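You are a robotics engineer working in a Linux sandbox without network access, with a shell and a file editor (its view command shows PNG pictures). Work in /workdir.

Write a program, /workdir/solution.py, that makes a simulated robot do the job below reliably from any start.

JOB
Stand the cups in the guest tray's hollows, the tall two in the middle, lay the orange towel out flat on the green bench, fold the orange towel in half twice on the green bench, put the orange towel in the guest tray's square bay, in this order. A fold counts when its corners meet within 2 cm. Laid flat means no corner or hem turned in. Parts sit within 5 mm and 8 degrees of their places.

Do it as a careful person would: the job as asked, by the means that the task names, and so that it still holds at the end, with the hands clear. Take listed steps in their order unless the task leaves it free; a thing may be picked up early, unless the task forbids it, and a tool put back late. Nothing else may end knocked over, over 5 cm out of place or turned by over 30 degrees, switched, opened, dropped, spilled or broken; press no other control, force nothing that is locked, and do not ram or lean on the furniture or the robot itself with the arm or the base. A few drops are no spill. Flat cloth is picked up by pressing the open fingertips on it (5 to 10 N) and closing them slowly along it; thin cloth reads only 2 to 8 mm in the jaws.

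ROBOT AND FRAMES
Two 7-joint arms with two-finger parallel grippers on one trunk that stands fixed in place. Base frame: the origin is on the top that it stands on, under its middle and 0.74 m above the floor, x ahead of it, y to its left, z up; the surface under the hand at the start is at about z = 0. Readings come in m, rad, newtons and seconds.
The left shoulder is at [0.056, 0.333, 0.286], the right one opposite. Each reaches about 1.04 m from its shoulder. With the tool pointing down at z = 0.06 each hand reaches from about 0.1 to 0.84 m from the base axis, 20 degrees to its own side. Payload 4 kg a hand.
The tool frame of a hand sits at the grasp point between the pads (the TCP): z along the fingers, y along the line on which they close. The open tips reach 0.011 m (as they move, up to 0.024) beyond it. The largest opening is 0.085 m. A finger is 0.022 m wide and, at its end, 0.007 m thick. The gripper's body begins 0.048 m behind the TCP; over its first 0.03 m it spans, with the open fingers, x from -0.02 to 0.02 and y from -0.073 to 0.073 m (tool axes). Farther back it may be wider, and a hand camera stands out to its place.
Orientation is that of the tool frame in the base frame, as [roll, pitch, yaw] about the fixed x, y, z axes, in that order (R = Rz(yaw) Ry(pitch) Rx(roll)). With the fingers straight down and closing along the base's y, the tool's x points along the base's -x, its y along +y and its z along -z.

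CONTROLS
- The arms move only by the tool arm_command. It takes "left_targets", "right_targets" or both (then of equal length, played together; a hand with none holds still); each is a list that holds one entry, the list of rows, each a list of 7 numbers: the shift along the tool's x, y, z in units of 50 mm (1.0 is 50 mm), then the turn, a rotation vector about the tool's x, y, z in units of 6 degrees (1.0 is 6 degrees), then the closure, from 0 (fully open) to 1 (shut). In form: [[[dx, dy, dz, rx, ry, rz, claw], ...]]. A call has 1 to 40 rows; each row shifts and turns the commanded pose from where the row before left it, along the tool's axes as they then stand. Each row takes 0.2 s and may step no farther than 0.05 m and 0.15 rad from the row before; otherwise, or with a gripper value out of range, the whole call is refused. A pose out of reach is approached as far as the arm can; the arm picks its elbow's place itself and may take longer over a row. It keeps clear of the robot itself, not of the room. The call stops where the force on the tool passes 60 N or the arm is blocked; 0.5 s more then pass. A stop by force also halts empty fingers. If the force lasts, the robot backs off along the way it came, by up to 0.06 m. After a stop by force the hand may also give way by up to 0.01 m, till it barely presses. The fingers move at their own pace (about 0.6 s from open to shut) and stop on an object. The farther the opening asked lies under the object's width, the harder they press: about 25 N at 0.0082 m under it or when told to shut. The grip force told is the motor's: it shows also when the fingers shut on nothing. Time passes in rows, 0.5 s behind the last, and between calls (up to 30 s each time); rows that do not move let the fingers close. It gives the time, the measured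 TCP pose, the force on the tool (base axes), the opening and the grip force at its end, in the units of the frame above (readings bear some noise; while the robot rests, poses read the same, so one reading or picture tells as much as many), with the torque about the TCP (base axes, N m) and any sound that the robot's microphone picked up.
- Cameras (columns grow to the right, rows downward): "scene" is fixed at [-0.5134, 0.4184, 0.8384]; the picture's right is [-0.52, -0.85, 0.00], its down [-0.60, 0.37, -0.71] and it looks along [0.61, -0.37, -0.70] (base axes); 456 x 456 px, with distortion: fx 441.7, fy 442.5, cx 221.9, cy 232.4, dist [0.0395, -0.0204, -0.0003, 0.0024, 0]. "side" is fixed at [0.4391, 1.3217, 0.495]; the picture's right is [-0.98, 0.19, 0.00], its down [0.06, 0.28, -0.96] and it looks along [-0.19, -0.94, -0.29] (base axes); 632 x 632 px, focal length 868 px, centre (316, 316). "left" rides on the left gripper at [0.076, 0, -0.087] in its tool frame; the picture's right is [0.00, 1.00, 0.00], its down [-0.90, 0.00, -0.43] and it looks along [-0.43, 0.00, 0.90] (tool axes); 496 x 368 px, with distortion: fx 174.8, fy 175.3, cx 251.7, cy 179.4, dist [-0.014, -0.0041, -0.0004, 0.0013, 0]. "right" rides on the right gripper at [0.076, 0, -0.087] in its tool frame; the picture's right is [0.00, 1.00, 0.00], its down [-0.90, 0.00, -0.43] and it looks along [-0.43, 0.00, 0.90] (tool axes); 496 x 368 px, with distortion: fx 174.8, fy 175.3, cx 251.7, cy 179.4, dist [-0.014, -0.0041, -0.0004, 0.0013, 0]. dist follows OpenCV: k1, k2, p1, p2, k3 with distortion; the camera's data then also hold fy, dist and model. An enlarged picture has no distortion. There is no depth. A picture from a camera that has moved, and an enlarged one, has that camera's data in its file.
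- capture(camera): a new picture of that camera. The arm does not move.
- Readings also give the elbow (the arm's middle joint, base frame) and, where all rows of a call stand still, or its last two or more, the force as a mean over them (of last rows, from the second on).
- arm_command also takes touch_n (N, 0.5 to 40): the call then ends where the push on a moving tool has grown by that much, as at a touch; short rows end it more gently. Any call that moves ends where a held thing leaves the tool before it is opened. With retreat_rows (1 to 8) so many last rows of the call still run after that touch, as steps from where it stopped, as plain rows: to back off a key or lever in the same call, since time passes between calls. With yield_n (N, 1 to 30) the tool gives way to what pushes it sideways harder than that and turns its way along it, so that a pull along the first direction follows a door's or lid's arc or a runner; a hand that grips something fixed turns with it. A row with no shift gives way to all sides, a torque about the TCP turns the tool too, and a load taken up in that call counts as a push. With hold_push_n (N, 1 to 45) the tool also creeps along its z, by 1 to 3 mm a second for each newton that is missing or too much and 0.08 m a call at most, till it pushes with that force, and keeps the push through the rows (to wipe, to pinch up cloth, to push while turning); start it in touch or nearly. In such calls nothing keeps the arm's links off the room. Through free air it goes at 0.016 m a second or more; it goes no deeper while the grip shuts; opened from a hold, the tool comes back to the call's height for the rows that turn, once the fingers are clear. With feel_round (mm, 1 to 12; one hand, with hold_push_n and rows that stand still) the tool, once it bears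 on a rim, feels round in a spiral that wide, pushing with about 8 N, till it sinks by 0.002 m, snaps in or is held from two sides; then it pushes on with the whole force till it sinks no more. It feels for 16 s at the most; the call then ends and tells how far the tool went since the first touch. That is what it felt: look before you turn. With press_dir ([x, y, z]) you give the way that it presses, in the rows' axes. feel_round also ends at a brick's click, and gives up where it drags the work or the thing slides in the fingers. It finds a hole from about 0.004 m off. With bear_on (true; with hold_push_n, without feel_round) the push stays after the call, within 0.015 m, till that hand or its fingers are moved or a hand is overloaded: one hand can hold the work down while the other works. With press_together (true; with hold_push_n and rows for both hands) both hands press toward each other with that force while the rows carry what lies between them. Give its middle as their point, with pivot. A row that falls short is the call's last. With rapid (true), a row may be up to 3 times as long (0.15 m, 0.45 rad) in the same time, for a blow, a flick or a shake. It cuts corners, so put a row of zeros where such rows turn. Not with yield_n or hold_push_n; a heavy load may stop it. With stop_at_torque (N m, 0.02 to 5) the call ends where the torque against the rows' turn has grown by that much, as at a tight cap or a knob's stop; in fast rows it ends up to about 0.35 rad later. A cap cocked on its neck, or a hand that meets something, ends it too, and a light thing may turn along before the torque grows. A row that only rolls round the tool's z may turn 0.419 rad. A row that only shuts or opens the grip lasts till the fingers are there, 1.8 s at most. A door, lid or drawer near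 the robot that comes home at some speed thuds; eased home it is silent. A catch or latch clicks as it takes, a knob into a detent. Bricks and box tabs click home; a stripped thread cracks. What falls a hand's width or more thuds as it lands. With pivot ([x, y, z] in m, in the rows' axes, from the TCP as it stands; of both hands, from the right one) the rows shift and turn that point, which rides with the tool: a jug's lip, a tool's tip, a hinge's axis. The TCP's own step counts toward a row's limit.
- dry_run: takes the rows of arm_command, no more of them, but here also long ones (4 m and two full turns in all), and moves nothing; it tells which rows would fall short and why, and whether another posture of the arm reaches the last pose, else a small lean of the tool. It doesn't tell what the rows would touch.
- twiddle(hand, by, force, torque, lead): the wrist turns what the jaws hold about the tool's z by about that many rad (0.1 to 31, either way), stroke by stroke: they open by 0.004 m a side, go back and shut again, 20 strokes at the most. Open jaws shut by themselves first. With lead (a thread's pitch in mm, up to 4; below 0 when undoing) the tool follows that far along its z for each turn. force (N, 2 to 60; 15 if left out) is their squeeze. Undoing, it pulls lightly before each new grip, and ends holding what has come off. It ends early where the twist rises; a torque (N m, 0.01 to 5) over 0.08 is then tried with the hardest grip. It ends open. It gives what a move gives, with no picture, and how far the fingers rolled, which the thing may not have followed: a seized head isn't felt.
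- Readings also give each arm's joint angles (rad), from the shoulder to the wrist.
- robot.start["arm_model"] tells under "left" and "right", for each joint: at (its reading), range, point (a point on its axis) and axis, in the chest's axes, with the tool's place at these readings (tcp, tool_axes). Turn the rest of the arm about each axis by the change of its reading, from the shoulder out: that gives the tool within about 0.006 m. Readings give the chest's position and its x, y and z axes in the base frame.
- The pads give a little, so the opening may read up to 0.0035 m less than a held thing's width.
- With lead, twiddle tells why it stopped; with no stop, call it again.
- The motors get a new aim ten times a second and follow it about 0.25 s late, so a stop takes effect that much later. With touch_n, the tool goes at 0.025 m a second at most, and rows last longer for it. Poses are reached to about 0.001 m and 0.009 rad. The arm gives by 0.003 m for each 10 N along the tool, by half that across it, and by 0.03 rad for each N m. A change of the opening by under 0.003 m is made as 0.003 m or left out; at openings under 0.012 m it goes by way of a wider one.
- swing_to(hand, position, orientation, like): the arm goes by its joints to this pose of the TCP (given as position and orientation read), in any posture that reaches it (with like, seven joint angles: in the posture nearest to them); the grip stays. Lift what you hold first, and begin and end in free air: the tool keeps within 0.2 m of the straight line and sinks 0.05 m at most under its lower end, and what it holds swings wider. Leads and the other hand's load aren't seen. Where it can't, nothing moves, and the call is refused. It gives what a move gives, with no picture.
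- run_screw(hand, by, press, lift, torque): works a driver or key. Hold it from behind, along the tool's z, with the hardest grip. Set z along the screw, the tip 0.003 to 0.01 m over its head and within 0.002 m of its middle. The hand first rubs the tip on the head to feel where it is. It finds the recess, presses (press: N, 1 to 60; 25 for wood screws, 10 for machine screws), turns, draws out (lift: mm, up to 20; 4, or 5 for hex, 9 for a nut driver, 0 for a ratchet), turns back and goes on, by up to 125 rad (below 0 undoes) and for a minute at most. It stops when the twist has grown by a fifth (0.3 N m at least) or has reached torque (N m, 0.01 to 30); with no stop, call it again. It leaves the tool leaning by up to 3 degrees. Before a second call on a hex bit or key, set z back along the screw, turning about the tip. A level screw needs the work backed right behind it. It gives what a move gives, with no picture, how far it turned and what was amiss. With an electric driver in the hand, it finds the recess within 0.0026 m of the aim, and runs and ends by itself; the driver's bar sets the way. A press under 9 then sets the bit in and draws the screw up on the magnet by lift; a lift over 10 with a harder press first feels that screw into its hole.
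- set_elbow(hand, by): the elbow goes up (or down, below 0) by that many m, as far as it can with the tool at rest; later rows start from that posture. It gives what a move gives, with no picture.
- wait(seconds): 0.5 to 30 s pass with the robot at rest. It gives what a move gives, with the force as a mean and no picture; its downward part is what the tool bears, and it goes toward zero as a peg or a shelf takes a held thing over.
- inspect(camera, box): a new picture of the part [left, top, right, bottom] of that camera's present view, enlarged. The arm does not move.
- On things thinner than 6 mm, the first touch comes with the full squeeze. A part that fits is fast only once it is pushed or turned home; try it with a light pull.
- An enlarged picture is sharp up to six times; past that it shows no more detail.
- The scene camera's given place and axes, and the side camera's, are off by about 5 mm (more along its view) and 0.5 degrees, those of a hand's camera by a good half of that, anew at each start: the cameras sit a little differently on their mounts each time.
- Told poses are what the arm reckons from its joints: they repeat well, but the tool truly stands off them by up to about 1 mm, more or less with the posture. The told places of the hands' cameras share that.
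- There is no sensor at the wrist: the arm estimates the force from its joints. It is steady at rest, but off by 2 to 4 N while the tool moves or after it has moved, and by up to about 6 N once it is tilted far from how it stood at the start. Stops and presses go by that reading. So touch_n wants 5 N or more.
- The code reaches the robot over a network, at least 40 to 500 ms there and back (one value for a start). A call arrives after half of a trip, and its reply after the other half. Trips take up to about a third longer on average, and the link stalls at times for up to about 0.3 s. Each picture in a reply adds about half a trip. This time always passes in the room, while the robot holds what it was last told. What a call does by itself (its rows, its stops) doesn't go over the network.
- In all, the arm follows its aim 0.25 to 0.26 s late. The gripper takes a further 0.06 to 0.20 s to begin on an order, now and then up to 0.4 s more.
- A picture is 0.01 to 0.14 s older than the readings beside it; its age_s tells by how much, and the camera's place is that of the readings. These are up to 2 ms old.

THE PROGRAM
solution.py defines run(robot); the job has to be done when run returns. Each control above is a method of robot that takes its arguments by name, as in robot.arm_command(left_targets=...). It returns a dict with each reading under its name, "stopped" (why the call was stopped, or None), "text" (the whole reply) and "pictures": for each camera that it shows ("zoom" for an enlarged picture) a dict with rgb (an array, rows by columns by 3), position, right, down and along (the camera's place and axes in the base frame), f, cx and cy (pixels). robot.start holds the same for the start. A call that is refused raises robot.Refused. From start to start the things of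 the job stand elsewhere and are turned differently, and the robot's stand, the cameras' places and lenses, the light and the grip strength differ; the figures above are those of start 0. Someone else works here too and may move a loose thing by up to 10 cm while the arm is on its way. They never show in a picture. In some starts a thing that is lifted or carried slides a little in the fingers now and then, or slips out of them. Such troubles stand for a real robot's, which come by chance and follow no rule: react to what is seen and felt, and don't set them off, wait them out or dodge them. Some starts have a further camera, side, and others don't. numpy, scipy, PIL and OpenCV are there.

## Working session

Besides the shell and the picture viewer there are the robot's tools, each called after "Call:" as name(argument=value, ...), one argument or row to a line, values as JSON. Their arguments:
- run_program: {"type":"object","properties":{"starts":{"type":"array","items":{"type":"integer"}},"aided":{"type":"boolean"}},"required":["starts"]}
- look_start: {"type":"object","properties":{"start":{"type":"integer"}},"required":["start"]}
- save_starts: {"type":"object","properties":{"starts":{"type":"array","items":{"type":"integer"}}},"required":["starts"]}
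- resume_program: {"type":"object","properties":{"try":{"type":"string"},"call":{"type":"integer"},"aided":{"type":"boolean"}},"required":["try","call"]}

Start 0 reads:
t: 0.0
left_position: [0.4353, 0.3256, 0.2514]
left_orientation: [3.141, 0.002, -3.14]
left_force: [0.0, 0.0, 0.0]
left_torque: [0.0, 0.0, 0.0]
left_width: 0.085
left_gripper_force: 0.0
left_joint angles: [-0.894, 0.62, -1.436, 1.77, 0.635, 1.33, 2.456]
left_elbow: [0.201, 0.523, 0.6318]
right_position: [0.4432, -0.124, 0.2771]
right_orientation: [3.14, -0.002, 3.14]
right_force: [0.0, 0.0, 0.0]
right_torque: [0.0, 0.0, 0.0]
right_width: 0.085
right_gripper_force: 0.0
right_joint angles: [0.04, 0.405, -0.654, 1.538, 0.251, 1.285, 2.412]
right_elbow: [0.2218, -0.3301, 0.6738]
chest position: [0.0001, -0.0001, 0.2858]
chest axes: [[1.0, 0.0, 0.0], [0.0, 1.0, 0.0], [0.0, 0.0, 1.0]]
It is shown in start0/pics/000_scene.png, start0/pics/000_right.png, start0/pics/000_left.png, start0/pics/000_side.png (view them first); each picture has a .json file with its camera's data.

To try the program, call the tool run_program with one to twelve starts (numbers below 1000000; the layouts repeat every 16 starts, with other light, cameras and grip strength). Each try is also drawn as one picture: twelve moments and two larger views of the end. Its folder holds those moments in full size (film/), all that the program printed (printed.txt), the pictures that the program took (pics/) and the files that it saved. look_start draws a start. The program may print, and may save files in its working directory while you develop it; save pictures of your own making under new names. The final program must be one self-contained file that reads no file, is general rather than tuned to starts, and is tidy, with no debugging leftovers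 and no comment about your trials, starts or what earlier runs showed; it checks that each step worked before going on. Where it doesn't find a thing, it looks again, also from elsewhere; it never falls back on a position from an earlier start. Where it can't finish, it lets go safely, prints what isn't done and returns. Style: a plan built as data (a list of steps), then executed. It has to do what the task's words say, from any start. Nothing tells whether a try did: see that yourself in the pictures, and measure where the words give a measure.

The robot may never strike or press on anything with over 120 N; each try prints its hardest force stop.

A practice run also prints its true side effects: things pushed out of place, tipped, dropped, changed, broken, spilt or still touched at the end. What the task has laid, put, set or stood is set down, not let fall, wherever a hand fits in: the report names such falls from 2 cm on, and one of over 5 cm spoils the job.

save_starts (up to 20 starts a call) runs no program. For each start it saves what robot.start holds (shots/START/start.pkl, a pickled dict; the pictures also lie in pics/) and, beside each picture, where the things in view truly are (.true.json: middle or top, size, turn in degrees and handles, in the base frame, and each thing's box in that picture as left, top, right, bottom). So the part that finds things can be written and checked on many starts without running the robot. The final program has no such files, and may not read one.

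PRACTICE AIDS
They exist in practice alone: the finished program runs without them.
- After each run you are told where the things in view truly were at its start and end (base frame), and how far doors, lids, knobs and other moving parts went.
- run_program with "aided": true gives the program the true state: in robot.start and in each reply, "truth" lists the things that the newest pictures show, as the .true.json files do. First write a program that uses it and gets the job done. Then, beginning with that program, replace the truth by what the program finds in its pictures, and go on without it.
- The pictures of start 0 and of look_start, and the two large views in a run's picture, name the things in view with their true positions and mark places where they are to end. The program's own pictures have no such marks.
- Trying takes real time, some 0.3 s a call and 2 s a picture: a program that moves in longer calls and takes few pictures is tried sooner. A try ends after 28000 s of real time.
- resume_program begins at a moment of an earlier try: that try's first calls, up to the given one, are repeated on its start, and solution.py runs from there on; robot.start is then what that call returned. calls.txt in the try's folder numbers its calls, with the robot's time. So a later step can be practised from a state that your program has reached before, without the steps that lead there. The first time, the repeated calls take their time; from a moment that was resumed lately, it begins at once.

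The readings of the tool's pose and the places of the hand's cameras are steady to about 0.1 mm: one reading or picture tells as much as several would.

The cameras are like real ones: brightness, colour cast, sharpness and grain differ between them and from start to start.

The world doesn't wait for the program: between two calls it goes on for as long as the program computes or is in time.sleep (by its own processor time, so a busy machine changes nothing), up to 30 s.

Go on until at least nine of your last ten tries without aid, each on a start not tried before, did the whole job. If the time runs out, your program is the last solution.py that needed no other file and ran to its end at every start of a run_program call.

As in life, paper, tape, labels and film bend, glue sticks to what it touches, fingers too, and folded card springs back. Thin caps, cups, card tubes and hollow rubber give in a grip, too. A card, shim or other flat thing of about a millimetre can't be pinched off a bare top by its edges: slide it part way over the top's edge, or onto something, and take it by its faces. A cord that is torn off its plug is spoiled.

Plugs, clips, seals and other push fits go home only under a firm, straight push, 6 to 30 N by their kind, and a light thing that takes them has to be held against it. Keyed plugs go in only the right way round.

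```bash
cd /workdir; ls -laR . | head -50; cat start0/pics/*.json; nproc; free -g; python3 -V
```

```text
.:
total 16
drwxr-xr-x  4 agent agent 4096 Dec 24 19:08 .
drwxr-xr-x 22 root  root  4096 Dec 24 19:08 ..
drwxr-xr-x  2 agent agent 4096 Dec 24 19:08 pics
drwxr-xr-x  3 agent agent 4096 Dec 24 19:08 start0

./pics:
total 8
drwxr-xr-x 2 agent agent 4096 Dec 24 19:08 .
drwxr-xr-x 4 agent agent 4096 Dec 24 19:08 ..

./start0:
total 12
drwxr-xr-x 3 agent agent 4096 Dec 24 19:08 .
drwxr-xr-x 4 agent agent 4096 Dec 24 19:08 ..
drwxr-xr-x 2 agent agent 4096 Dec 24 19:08 pics

./start0/pics:
total 1244
drwxr-xr-x 2 agent agent   4096 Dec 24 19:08 .
drwxr-xr-x 3 agent agent   4096 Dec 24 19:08 ..
-rw-r--r-- 1 agent agent    273 Jan  1  1970 000_left.json
-rw-r--r-- 1 agent agent 220180 Jan  1  1970 000_left.png
-rw-r--r-- 1 agent agent    269 Jan  1  1970 000_right.json
-rw-r--r-- 1 agent agent 221452 Jan  1  1970 000_right.png
-rw-r--r-- 1 agent agent    279 Jan  1  1970 000_scene.json
-rw-r--r-- 1 agent agent 262223 Jan  1  1970 000_scene.png
-rw-r--r-- 1 agent agent    196 Jan  1  1970 000_side.json
-rw-r--r-- 1 agent agent 536320 Jan  1  1970 000_side.png
{"position": [0.3588, 0.3253, 0.3369], "right": [-0.001, 1.0, 0.0002], "down": [0.9016, 0.0008, 0.4325], "along": [0.4325, 0.0007, -0.9016], "f": 174.8, "cx": 251.7, "cy": 179.4, "fy": 175.3, "dist": [-0.014, -0.0041, -0.0004, 0.0013, 0], "model": "radial", "age_s": 0.037}{"position": [0.3668, -0.1239, 0.3633], "right": [0.0014, 1.0, 0.0018], "down": [0.9029, -0.002, 0.43], "along": [0.43, 0.001, -0.9029], "f": 174.8, "cx": 251.7, "cy": 179.4, "fy": 175.3, "dist": [-0.014, -0.0041, -0.0004, 0.0013, 0], "model": "radial", "age_s": 0.038}{"position": [-0.5134, 0.4184, 0.8384], "right": [-0.5226, -0.8526, 0.0], "down": [-0.5967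, 0.3658, -0.7142], "along": [0.6089, -0.3732, -0.6999], "f": 441.7, "cx": 221.9, "cy": 232.4, "fy": 442.5, "dist": [0.0395, -0.0204, -0.0003, 0.0024, 0], "model": "radial", "age_s": 0.056}{"position": [0.4391, 1.3217, 0.495], "right": [-0.981, 0.1942, 0.0], "down": [0.0554, 0.2797, -0.9585], "along": [-0.1862, -0.9402, -0.2852], "f": 868.2, "cx": 316.0, "cy": 316.0, "age_s": 0.052}2
               total        used        free      shared  buff/cache   available
Mem:               3           0           3           0           0           3
Swap:              0           0           0
Python 3.13.15
```

View /workdir/start0/pics/000_scene.png

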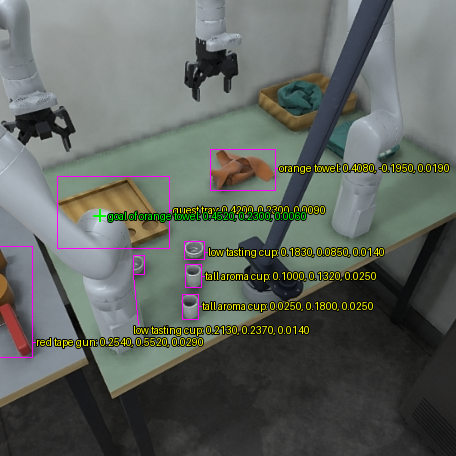

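View /workdir/start0/pics/000_right.png

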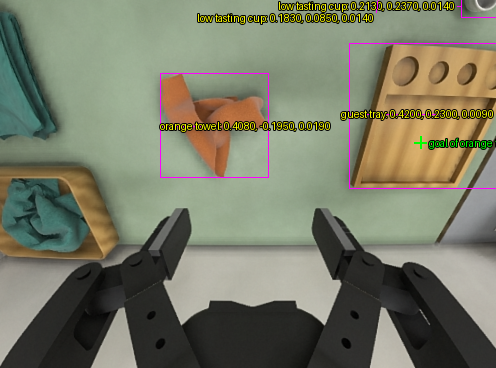

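View /workdir/start0/pics/000_left.png

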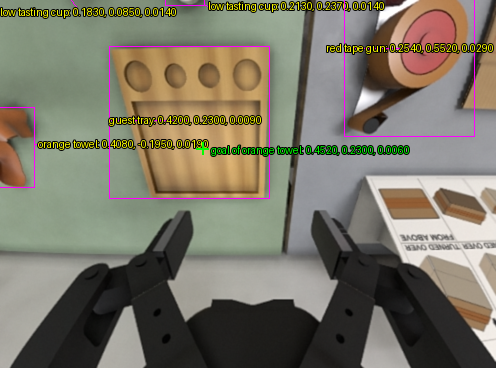

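View /workdir/start0/pics/000_side.png

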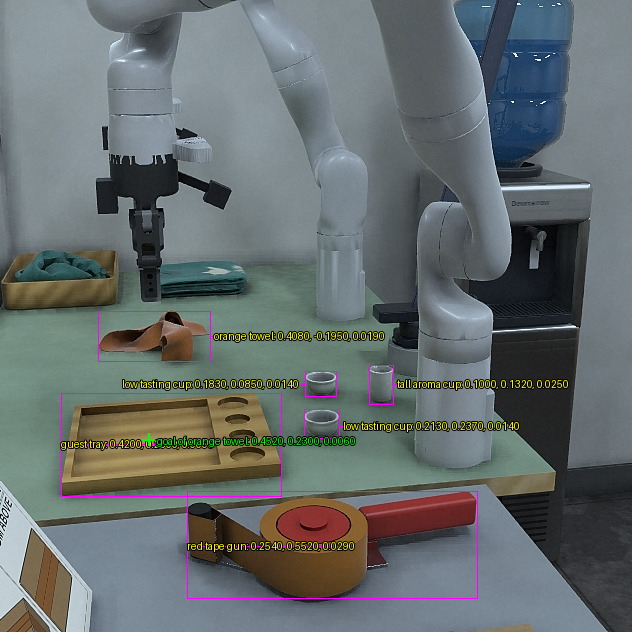

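Call:
save_starts(
  starts=[0,1,2,3,4,5,6,7,8,9,10,11,12,13,14,15],
)

```text
shots/0: start.pkl, pics/000_scene.true.json, pics/000_right.true.json, pics/000_left.true.json, pics/000_side.true.json
shots/1: start.pkl, pics/000_scene.true.json, pics/000_right.true.json, pics/000_left.true.json, pics/000_side.true.json
shots/2: start.pkl, pics/000_scene.true.json, pics/000_right.true.json, pics/000_left.true.json, pics/000_side.true.json
shots/3: start.pkl, pics/000_scene.true.json, pics/000_right.true.json, pics/000_left.true.json, pics/000_side.true.json
shots/4: start.pkl, pics/000_scene.true.json, pics/000_right.true.json, pics/000_left.true.json, pics/000_side.true.json
shots/5: start.pkl, pics/000_scene.true.json, pics/000_right.true.json, pics/000_left.true.json, pics/000_side.true.json
shots/6: start.pkl, pics/000_scene.true.json, pics/000_right.true.json, pics/000_left.true.json, pics/000_side.true.json
shots/7: start.pkl, pics/000_scene.true.json, pics/000_right.true.json, pics/000_left.true.json, pics/000_side.true.json
shots/8: start.pkl, pics/000_scene.true.json, pics/000_right.true.json, pics/000_left.true.json, pics/000_side.true.json
shots/9: start.pkl, pics/000_scene.true.json, pics/000_right.true.json, pics/000_left.true.json, pics/000_side.true.json
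shots/10: start.pkl, pics/000_scene.true.json, pics/000_right.true.json, pics/000_left.true.json, pics/000_side.true.json
shots/11: start.pkl, pics/000_scene.true.json, pics/000_right.true.json, pics/000_left.true.json, pics/000_side.true.json
shots/12: start.pkl, pics/000_scene.true.json, pics/000_right.true.json, pics/000_left.true.json, pics/000_side.true.json
shots/13: start.pkl, pics/000_scene.true.json, pics/000_right.true.json, pics/000_left.true.json, pics/000_side.true.json
shots/14: start.pkl, pics/000_scene.true.json, pics/000_right.true.json, pics/000_left.true.json, pics/000_side.true.json
shots/15: start.pkl, pics/000_scene.true.json, pics/000_right.true.json, pics/000_left.true.json, pics/000_side.true.json
```

```bash
cd /workdir; ls -R shots/0; cat shots/0/pics/*.true.json; python3 -c "
import pickle,pprint
d=pickle.load(open('shots/0/start.pkl','rb'))
for k,v in d.items():
    if k=='pictures':
        for c,p in v.items(): print(c,{a:(b if a!='rgb' else b.shape) for a,b in p.items()})
    else: print(k,':',v)
"
```

```text
shots/0:
pics
start.pkl

shots/0/pics:
000_left.json
000_left.png
000_left.true.json
000_right.json
000_right.png
000_right.true.json
000_scene.json
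000_scene.png
000_scene.true.json
000_side.json
000_side.png
000_side.true.json
{"time_s": 0.0, "things": [{"name": "low tasting cup", "centre": [0.213, 0.237, 0.014], "size": [0.048, 0.048, 0.028], "yaw": -147.0, "tilt": 0, "foot_top_z": [0.0, 0.028], "box": [165, -37, 204, 5]}, {"name": "tall aroma cup", "centre": [0.025, 0.18, 0.025], "size": [0.036, 0.036, 0.05], "yaw": -79.0, "tilt": 0, "foot_top_z": [0.0, 0.05]}, {"name": "tall aroma cup", "centre": [0.1, 0.132, 0.025], "size": [0.036, 0.036, 0.05], "yaw": 3.0, "tilt": 0, "foot_top_z": [0.0, 0.05]}, {"name": "low tasting cup", "centre": [0.183, 0.085, 0.014], "size": [0.048, 0.048, 0.028], "yaw": -44.0, "tilt": 0, "foot_top_z": [0.0, 0.028], "box": [59, -30, 94, -14]}, {"name": "orange towel", "centre": [0.408, -0.195, 0.019], "corners": [[0.329, -0.248, 0.001], [0.371, -0.287, 0.018], [0.531, -0.185, 0.01], [0.412, -0.095, 0.037]], "top_z": 0.061, "own_corners": [[0.423, -0.109, 0.002], [0.378, -0.175, 0.001], [0.329, -0.248, 0.001], [0.531, -0.185, 0.01]], "lies_open": 0.24, "box": [-23, 107, 34, 187]}, {"name": "green bench", "top": [0.345, -0.195, 0.0], "size": [1.18, 0.78], "yaw": -90.0}, {"name": "guest tray's square bay", "top": [0.452, 0.23, 0.006], "size": [0.22, 0.18], "yaw": -90.0}, {"name": "guest tray", "centre": [0.42, 0.23, 0.009], "size": [0.244, 0.264, 0.018], "yaw": -90.0, "tilt": 0, "foot_top_z": [0.0, 0.018], "box": [109, 46, 269, 198]}, {"name": "red tape gun", "centre": [0.254, 0.552, 0.029], "size": [0.307, 0.125, 0.058], "yaw": 5.0, "tilt": 0, "foot_top_z": [0.0, 0.058], "handles": [[0.162, 0.527, 0.029]], "box": [344, -36, 474, 136]}]}{"time_s": 0.0, "things": [{"name": "low tasting cup", "centre": [0.213, 0.237, 0.014], "size": [0.048, 0.048, 0.028], "yaw": -147.0, "tilt": 0, "foot_top_z":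 [0.0, 0.028], "box": [461, -25, 507, 17]}, {"name": "tall aroma cup", "centre": [0.025, 0.18, 0.025], "size": [0.036, 0.036, 0.05], "yaw": -79.0, "tilt": 0, "foot_top_z": [0.0, 0.05]}, {"name": "tall aroma cup", "centre": [0.1, 0.132, 0.025], "size": [0.036, 0.036, 0.05], "yaw": 3.0, "tilt": 0, "foot_top_z": [0.0, 0.05]}, {"name": "low tasting cup", "centre": [0.183, 0.085, 0.014], "size": [0.048, 0.048, 0.028], "yaw": -44.0, "tilt": 0, "foot_top_z": [0.0, 0.028], "box": [380, -34, 414, -19]}, {"name": "orange towel", "centre": [0.408, -0.195, 0.019], "corners": [[0.329, -0.248, 0.001], [0.371, -0.287, 0.018], [0.531, -0.185, 0.01], [0.412, -0.095, 0.037]], "top_z": 0.061, "own_corners": [[0.423, -0.109, 0.002], [0.378, -0.175, 0.001], [0.329, -0.248, 0.001], [0.531, -0.185, 0.01]], "lies_open": 0.24, "box": [160, 73, 268, 177]}, {"name": "green bench", "top": [0.345, -0.195, 0.0], "size": [1.18, 0.78], "yaw": -90.0}, {"name": "guest tray's square bay", "top": [0.452, 0.23, 0.006], "size": [0.22, 0.18], "yaw": -90.0}, {"name": "guest tray", "centre": [0.42, 0.23, 0.009], "size": [0.244, 0.264, 0.018], "yaw": -90.0, "tilt": 0, "foot_top_z": [0.0, 0.018], "box": [349, 43, 527, 188]}, {"name": "red tape gun", "centre": [0.254, 0.552, 0.029], "size": [0.307, 0.125, 0.058], "yaw": 5.0, "tilt": 0, "foot_top_z": [0.0, 0.058], "handles": [[0.162, 0.527, 0.029]]}]}{"time_s": 0.0, "things": [{"name": "low tasting cup", "centre": [0.213, 0.237, 0.014], "size": [0.048, 0.048, 0.028], "yaw": -147.0, "tilt": 0, "foot_top_z": [0.0, 0.028], "box": [133, 255, 144, 274]}, {"name": "tall aroma cup", "centre": [0.025, 0.18, 0.025], "size": [0.036, 0.036, 0.05], "yaw": -79.0, "tilt": 0, "foot_top_z": [0.0, 0.05], "box": [182, 294, 198, 319]}, {"name": "tall aroma cup", "centre": [0.1, 0.132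, 0.025], "size": [0.036, 0.036, 0.05], "yaw": 3.0, "tilt": 0, "foot_top_z": [0.0, 0.05], "box": [185, 264, 201, 287]}, {"name": "low tasting cup", "centre": [0.183, 0.085, 0.014], "size": [0.048, 0.048, 0.028], "yaw": -44.0, "tilt": 0, "foot_top_z": [0.0, 0.028], "box": [184, 241, 204, 259]}, {"name": "orange towel", "centre": [0.408, -0.195, 0.019], "corners": [[0.329, -0.248, 0.001], [0.371, -0.287, 0.018], [0.531, -0.185, 0.01], [0.412, -0.095, 0.037]], "top_z": 0.061, "own_corners": [[0.423, -0.109, 0.002], [0.378, -0.175, 0.001], [0.329, -0.248, 0.001], [0.531, -0.185, 0.01]], "lies_open": 0.24, "box": [210, 149, 275, 190]}, {"name": "green bench", "top": [0.345, -0.195, 0.0], "size": [1.18, 0.78], "yaw": -90.0}, {"name": "guest tray's square bay", "top": [0.452, 0.23, 0.006], "size": [0.22, 0.18], "yaw": -90.0}, {"name": "guest tray", "centre": [0.42, 0.23, 0.009], "size": [0.244, 0.264, 0.018], "yaw": -90.0, "tilt": 0, "foot_top_z": [0.0, 0.018], "box": [57, 176, 169, 248]}, {"name": "red tape gun", "centre": [0.254, 0.552, 0.029], "size": [0.307, 0.125, 0.058], "yaw": 5.0, "tilt": 0, "foot_top_z": [0.0, 0.058], "handles": [[0.162, 0.527, 0.029]], "box": [-13, 246, 32, 357]}]}{"time_s": 0.0, "things": [{"name": "low tasting cup", "centre": [0.213, 0.237, 0.014], "size": [0.048, 0.048, 0.028], "yaw": -147.0, "tilt": 0, "foot_top_z": [0.0, 0.028], "box": [304, 409, 339, 438]}, {"name": "tall aroma cup", "centre": [0.025, 0.18, 0.025], "size": [0.036, 0.036, 0.05], "yaw": -79.0, "tilt": 0, "foot_top_z": [0.0, 0.05]}, {"name": "tall aroma cup", "centre": [0.1, 0.132, 0.025], "size": [0.036, 0.036, 0.05], "yaw": 3.0, "tilt": 0, "foot_top_z": [0.0, 0.05], "box": [369, 365, 393, 404]}, {"name": "low tasting cup", "centre": [0.183, 0.085, 0.014], "size": [0.048, 0.048, 0.028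], "yaw": -44.0, "tilt": 0, "foot_top_z": [0.0, 0.028], "box": [305, 371, 336, 396]}, {"name": "orange towel", "centre": [0.408, -0.195, 0.019], "corners": [[0.329, -0.248, 0.001], [0.371, -0.287, 0.018], [0.531, -0.185, 0.01], [0.412, -0.095, 0.037]], "top_z": 0.061, "own_corners": [[0.423, -0.109, 0.002], [0.378, -0.175, 0.001], [0.329, -0.248, 0.001], [0.531, -0.185, 0.01]], "lies_open": 0.24, "box": [98, 311, 210, 361]}, {"name": "green bench", "top": [0.345, -0.195, 0.0], "size": [1.18, 0.78], "yaw": -90.0}, {"name": "guest tray's square bay", "top": [0.452, 0.23, 0.006], "size": [0.22, 0.18], "yaw": -90.0}, {"name": "guest tray", "centre": [0.42, 0.23, 0.009], "size": [0.244, 0.264, 0.018], "yaw": -90.0, "tilt": 0, "foot_top_z": [0.0, 0.018], "box": [61, 393, 281, 496]}, {"name": "red tape gun", "centre": [0.254, 0.552, 0.029], "size": [0.307, 0.125, 0.058], "yaw": 5.0, "tilt": 0, "foot_top_z": [0.0, 0.058], "handles": [[0.162, 0.527, 0.029]], "box": [187, 491, 477, 598]}]}stopped : None
text : t: 0.0
left_position: [0.4353, 0.3256, 0.2514]
left_orientation: [3.141, 0.002, -3.14]
left_force: [0.0, 0.0, 0.0]
left_torque: [0.0, 0.0, 0.0]
left_width: 0.085
left_gripper_force: 0.0
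left_joint angles: [-0.894, 0.62, -1.436, 1.77, 0.635, 1.33, 2.456]
left_elbow: [0.201, 0.523, 0.6318]
right_position: [0.4432, -0.124, 0.2771]
right_orientation: [3.14, -0.002, 3.14]
right_force: [0.0, 0.0, 0.0]
right_torque: [0.0, 0.0, 0.0]
right_width: 0.085
right_gripper_force: 0.0
right_joint angles: [0.04, 0.405, -0.654, 1.538, 0.251, 1.285, 2.412]
right_elbow: [0.2218, -0.3301, 0.6738]
chest position: [0.0001, -0.0001, 0.2858]
chest axes: [[1.0, 0.0, 0.0], [0.0, 1.0, 0.0], [0.0, 0.0, 1.0]]
t : 0.0
left_position : [0.4353, 0.3256, 0.2514]
left_orientation : [3.141, 0.002, -3.14]
left_force : [0.0, 0.0, 0.0]
left_torque : [0.0, 0.0, 0.0]
left_width : 0.085
left_gripper_force : 0.0
left_joint angles : [-0.894, 0.62, -1.436, 1.77, 0.635, 1.33, 2.456]
left_elbow : [0.201, 0.523, 0.6318]
right_position : [0.4432, -0.124, 0.2771]
right_orientation : [3.14, -0.002, 3.14]
right_force : [0.0, 0.0, 0.0]
right_torque : [0.0, 0.0, 0.0]
right_width : 0.085
right_gripper_force : 0.0
right_joint angles : [0.04, 0.405, -0.654, 1.538, 0.251, 1.285, 2.412]
right_elbow : [0.2218, -0.3301, 0.6738]
chest position : [0.0001, -0.0001, 0.2858]
chest axes : [[1.0, 0.0, 0.0], [0.0, 1.0, 0.0], [0.0, 0.0, 1.0]]
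scene {'position': array([-0.5134,  0.4184,  0.8384]), 'right': array([-0.5226, -0.8526,  0.    ]), 'down': array([-0.5967,  0.3658, -0.7142]), 'along': array([ 0.6089, -0.3732, -0.6999]), 'f': 441.7, 'cx': 221.9, 'cy': 232.4, 'fy': 442.5, 'dist': array([ 0.0395, -0.0204, -0.0003,  0.0024,  0.    ]), 'model': 'radial', 'age_s': 0.056, 'rgb': (456, 456, 3)}
right {'position': array([ 0.3668, -0.1239,  0.3633]), 'right': array([0.0014, 1.    , 0.0018]), 'down': array([ 0.9029, -0.002 ,  0.43  ]), 'along': array([ 0.43  ,  0.001 , -0.9029]), 'f': 174.8, 'cx': 251.7, 'cy': 179.4, 'fy': 175.3, 'dist': array([-0.014 , -0.0041, -0.0004,  0.0013,  0.    ]), 'model': 'radial', 'age_s': 0.038, 'rgb': (368, 496, 3)}
left {'position': array([0.3588, 0.3253, 0.3369]), 'right': array([-1.e-03,  1.e+00,  2.e-04]), 'down': array([9.016e-01, 8.000e-04, 4.325e-01]), 'along': array([ 4.325e-01,  7.000e-04, -9.016e-01]), 'f': 174.8, 'cx': 251.7, 'cy': 179.4, 'fy': 175.3, 'dist': array([-0.014 , -0.0041, -0.0004,  0.0013,  0.    ]), 'model': 'radial', 'age_s': 0.037, 'rgb': (368, 496, 3)}
side {'position': array([0.4391, 1.3217, 0.495 ]), 'right': array([-0.981 ,  0.1942,  0.    ]), 'down': array([ 0.0554,  0.2797, -0.9585]), 'along': array([-0.1862, -0.9402, -0.2852]), 'f': 868.2, 'cx': 316.0, 'cy': 316.0, 'age_s': 0.052, 'rgb': (632, 632, 3)}
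arm_model : {'left': {'at': [-0.89431, 0.62012, -1.43588, 1.77029, 0.63547, 1.32942, 2.4555], 'range': [[-3.05433, 3.05433], [-2.19911, 2.19911], [-3.05433, 3.05433], [0.03491, 2.53073], [-3.05433, 3.05433], [-2.04204, 2.04204], [-3.05433, 3.05433]], 'point': [[0.06, 0.33, -0.1283], [0.0558, 0.3334, 0.0], [0.1274, 0.4327, 0.1713], [0.2013, 0.5235, 0.3461], [0.3556, 0.3909, 0.3002], [0.4352, 0.3257, 0.275], [0.4354, 0.3256, 0.1076]], 'axis': [[0.0, 0.0, -1.0], [-0.7798, 0.626, 0.0], [0.3638, 0.4531, 0.8138], [0.4, 0.7131, -0.5758], [0.7525, -0.6142, -0.2379], [0.6325, 0.7746, 0.0009], [0.0015, -0.0001, -1.0]], 'slides': [False, False, False, False, False, False, False], 'tcp': [0.4356, 0.3256, -0.0345], 'tool_axes': [[-1.0, -0.0013, -0.0015], [-0.0013, 1.0, -0.0001], [0.0015, -0.0001, -1.0]]}, 'right': {'at': [0.04102, 0.40527, -0.65432, 1.53851, 0.25098, 1.28404, 2.41292], 'range': [[-3.05433, 3.05433], [-2.19911, 2.19911], [-3.05433, 3.05433], [0.03491, 2.53073], [-3.05433, 3.05433], [-2.04204, 2.04204], [-3.05433, 3.05433]], 'point': [[0.06, -0.33, -0.1283], [0.0602, -0.3354, 0.0], [0.1434, -0.3383, 0.1934], [0.2225, -0.33, 0.3882], [0.3679, -0.1921, 0.3308], [0.4437, -0.1244, 0.3008], [0.4433, -0.124, 0.1333]], 'axis': [[0.0, 0.0, 1.0], [-0.041, 0.9992, 0.0], [-0.394, -0.0162, -0.919], [-0.5913, 0.7699, 0.24], [-0.716, -0.6381, 0.283], [-0.6649, 0.7469, 0.0018], [0.0013, -0.0013, 1.0]], 'slides': [False, False, False, False, False, False, False], 'tcp': [0.4432, -0.1239, -0.0087], 'tool_axes': [[-1.0, 0.0013, 0.0013], [0.0013, 1.0, 0.0013], [-0.0013, 0.0013, -1.0]]}}
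```

```bash
cd /workdir; mkdir -p tmp; python3 -c "
import pickle,json,glob,numpy as np
from PIL import Image
for cam in ['scene','left','right']:
    ims=[]
    for s in range(16):
        d=pickle.load(open(f'shots/{s}/start.pkl','rb'))
        ims.append(Image.fromarray(d['pictures'][cam]['rgb']))
    w,h=496,456 if cam=='scene' else 368
    M=Image.new('RGB',(w*4,h*4))
    for i,im in enumerate(ims): M.paste(im,((i%4)*w,(i//4)*h))
    M.save(f'tmp/m_{cam}.png')
for s in range(16):
    d=pickle.load(open(f'shots/{s}/start.pkl','rb'))
    print(s,{c:(p['rgb'].shape[:2],round(p['f'])) for c,p in d['pictures'].items()},d['left_position'],d['right_position'],d['chest position'] if 'chest position' in d else '', d['pictures']['scene']['position'])
"
```

```text
0 {'scene': ((456, 456), 442), 'right': ((368, 496), 175), 'left': ((368, 496), 175), 'side': ((632, 632), 868)} [0.4353, 0.3256, 0.2514] [0.4432, -0.124, 0.2771] [0.0001, -0.0001, 0.2858] [-0.5134  0.4184  0.8384]
1 {'scene': ((456, 456), 538), 'right': ((368, 496), 175), 'left': ((368, 496), 175), 'side': ((632, 632), 704)} [0.4662, 0.2805, 0.2613] [0.4356, -0.148, 0.2564] [-0.0001, -0.0, 0.2859] [0.0769 0.4946 1.1367]
2 {'scene': ((456, 456), 477), 'right': ((368, 496), 175), 'left': ((368, 496), 175), 'side': ((632, 632), 868)} [0.4582, 0.3754, 0.3029] [0.4392, -0.1361, 0.2718] [-0.0002, -0.0001, 0.2858] [0.2908 0.7354 0.9442]
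3 {'scene': ((456, 456), 548), 'right': ((368, 496), 175), 'left': ((368, 496), 175), 'side': ((632, 632), 551)} [0.561, 0.4197, 0.2585] [0.4519, -0.0882, 0.2818] [-0.0001, 0.0001, 0.2858] [0.5088 0.6089 1.0697]
4 {'scene': ((456, 456), 615), 'right': ((368, 496), 175), 'left': ((368, 496), 175), 'side': ((632, 632), 612)} [0.4955, 0.2962, 0.2783] [0.4554, -0.0639, 0.2724] [0.0, -0.0, 0.2858] [0.5468 0.6673 1.4463]
5 {'scene': ((456, 456), 387), 'right': ((368, 496), 175), 'left': ((368, 496), 175), 'side': ((632, 632), 654)} [0.4525, 0.301, 0.2638] [0.4432, -0.1234, 0.2493] [0.0001, -0.0, 0.2859] [-0.0626  0.4413  1.1399]
6 {'scene': ((456, 456), 590), 'right': ((368, 496), 175), 'left': ((368, 496), 175), 'side': ((632, 632), 868)} [0.4545, 0.2983, 0.3235] [0.4528, -0.0751, 0.336] [0.0001, -0.0001, 0.2858] [-0.6764  0.5039  1.2248]
7 {'scene': ((456, 456), 615), 'right': ((368, 496), 175), 'left': ((368, 496), 175), 'side': ((632, 632), 704)} [0.3805, 0.2585, 0.3452] [0.4466, -0.1092, 0.2452] [0.0001, 0.0, 0.2859] [0.5617 1.1255 0.9576]
8 {'scene': ((456, 456), 615), 'right': ((368, 496), 175), 'left': ((368, 496), 175), 'side': ((632, 632), 654)} [0.4776, 0.2591, 0.2961] [0.5362, -0.0896, 0.2501] [-0.0002, 0.0001, 0.2858] [0.5879 1.0347 1.0815]
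9 {'scene': ((456, 456), 463), 'right': ((368, 496), 175), 'left': ((368, 496), 175), 'side': ((632, 632), 743)} [0.4495, 0.6003, 0.3063] [0.3765, 0.0057, 0.2563] [-0.0002, 0.0, 0.2856] [-0.756   0.0585  1.3894]
10 {'scene': ((456, 456), 546), 'right': ((368, 496), 175), 'left': ((368, 496), 175), 'side': ((632, 632), 868)} [0.4643, 0.2824, 0.3324] [0.3729, -0.048, 0.3041] [-0.0002, 0.0001, 0.2858] [0.357  0.8603 0.7612]
11 {'scene': ((456, 456), 510), 'right': ((368, 496), 175), 'left': ((368, 496), 175), 'side': ((632, 632), 868)} [0.4087, 0.4424, 0.2996] [0.3758, 0.0083, 0.3291] [-0.0, -0.0, 0.2858] [0.3    0.8007 0.9478]
12 {'scene': ((456, 456), 615), 'right': ((368, 496), 175), 'left': ((368, 496), 175), 'side': ((632, 632), 672)} [0.4401, 0.3189, 0.2417] [0.4294, -0.1623, 0.3304] [-0.0001, -0.0001, 0.2859] [-0.6256  0.4852  1.2235]
13 {'scene': ((456, 456), 615), 'right': ((368, 496), 175), 'left': ((368, 496), 175), 'side': ((632, 632), 868)} [0.3717, 0.2707, 0.3367] [0.3659, -0.0871, 0.3436] [-0.0001, 0.0, 0.2858] [0.4957 0.9269 1.2361]
14 {'scene': ((456, 456), 615), 'right': ((368, 496), 175), 'left': ((368, 496), 175), 'side': ((632, 632), 714)} [0.4558, 0.296, 0.3178] [0.4489, -0.0999, 0.2729] [-0.0, -0.0001, 0.2857] [0.5809 0.8973 1.2486]
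15 {'scene': ((456, 456), 615), 'right': ((368, 496), 175), 'left': ((368, 496), 175), 'side': ((632, 632), 694)} [0.5641, 0.3981, 0.2434] [0.4529, -0.0803, 0.3078] [0.0, 0.0, 0.2857] [-0.8092  1.0466  1.2364]
```

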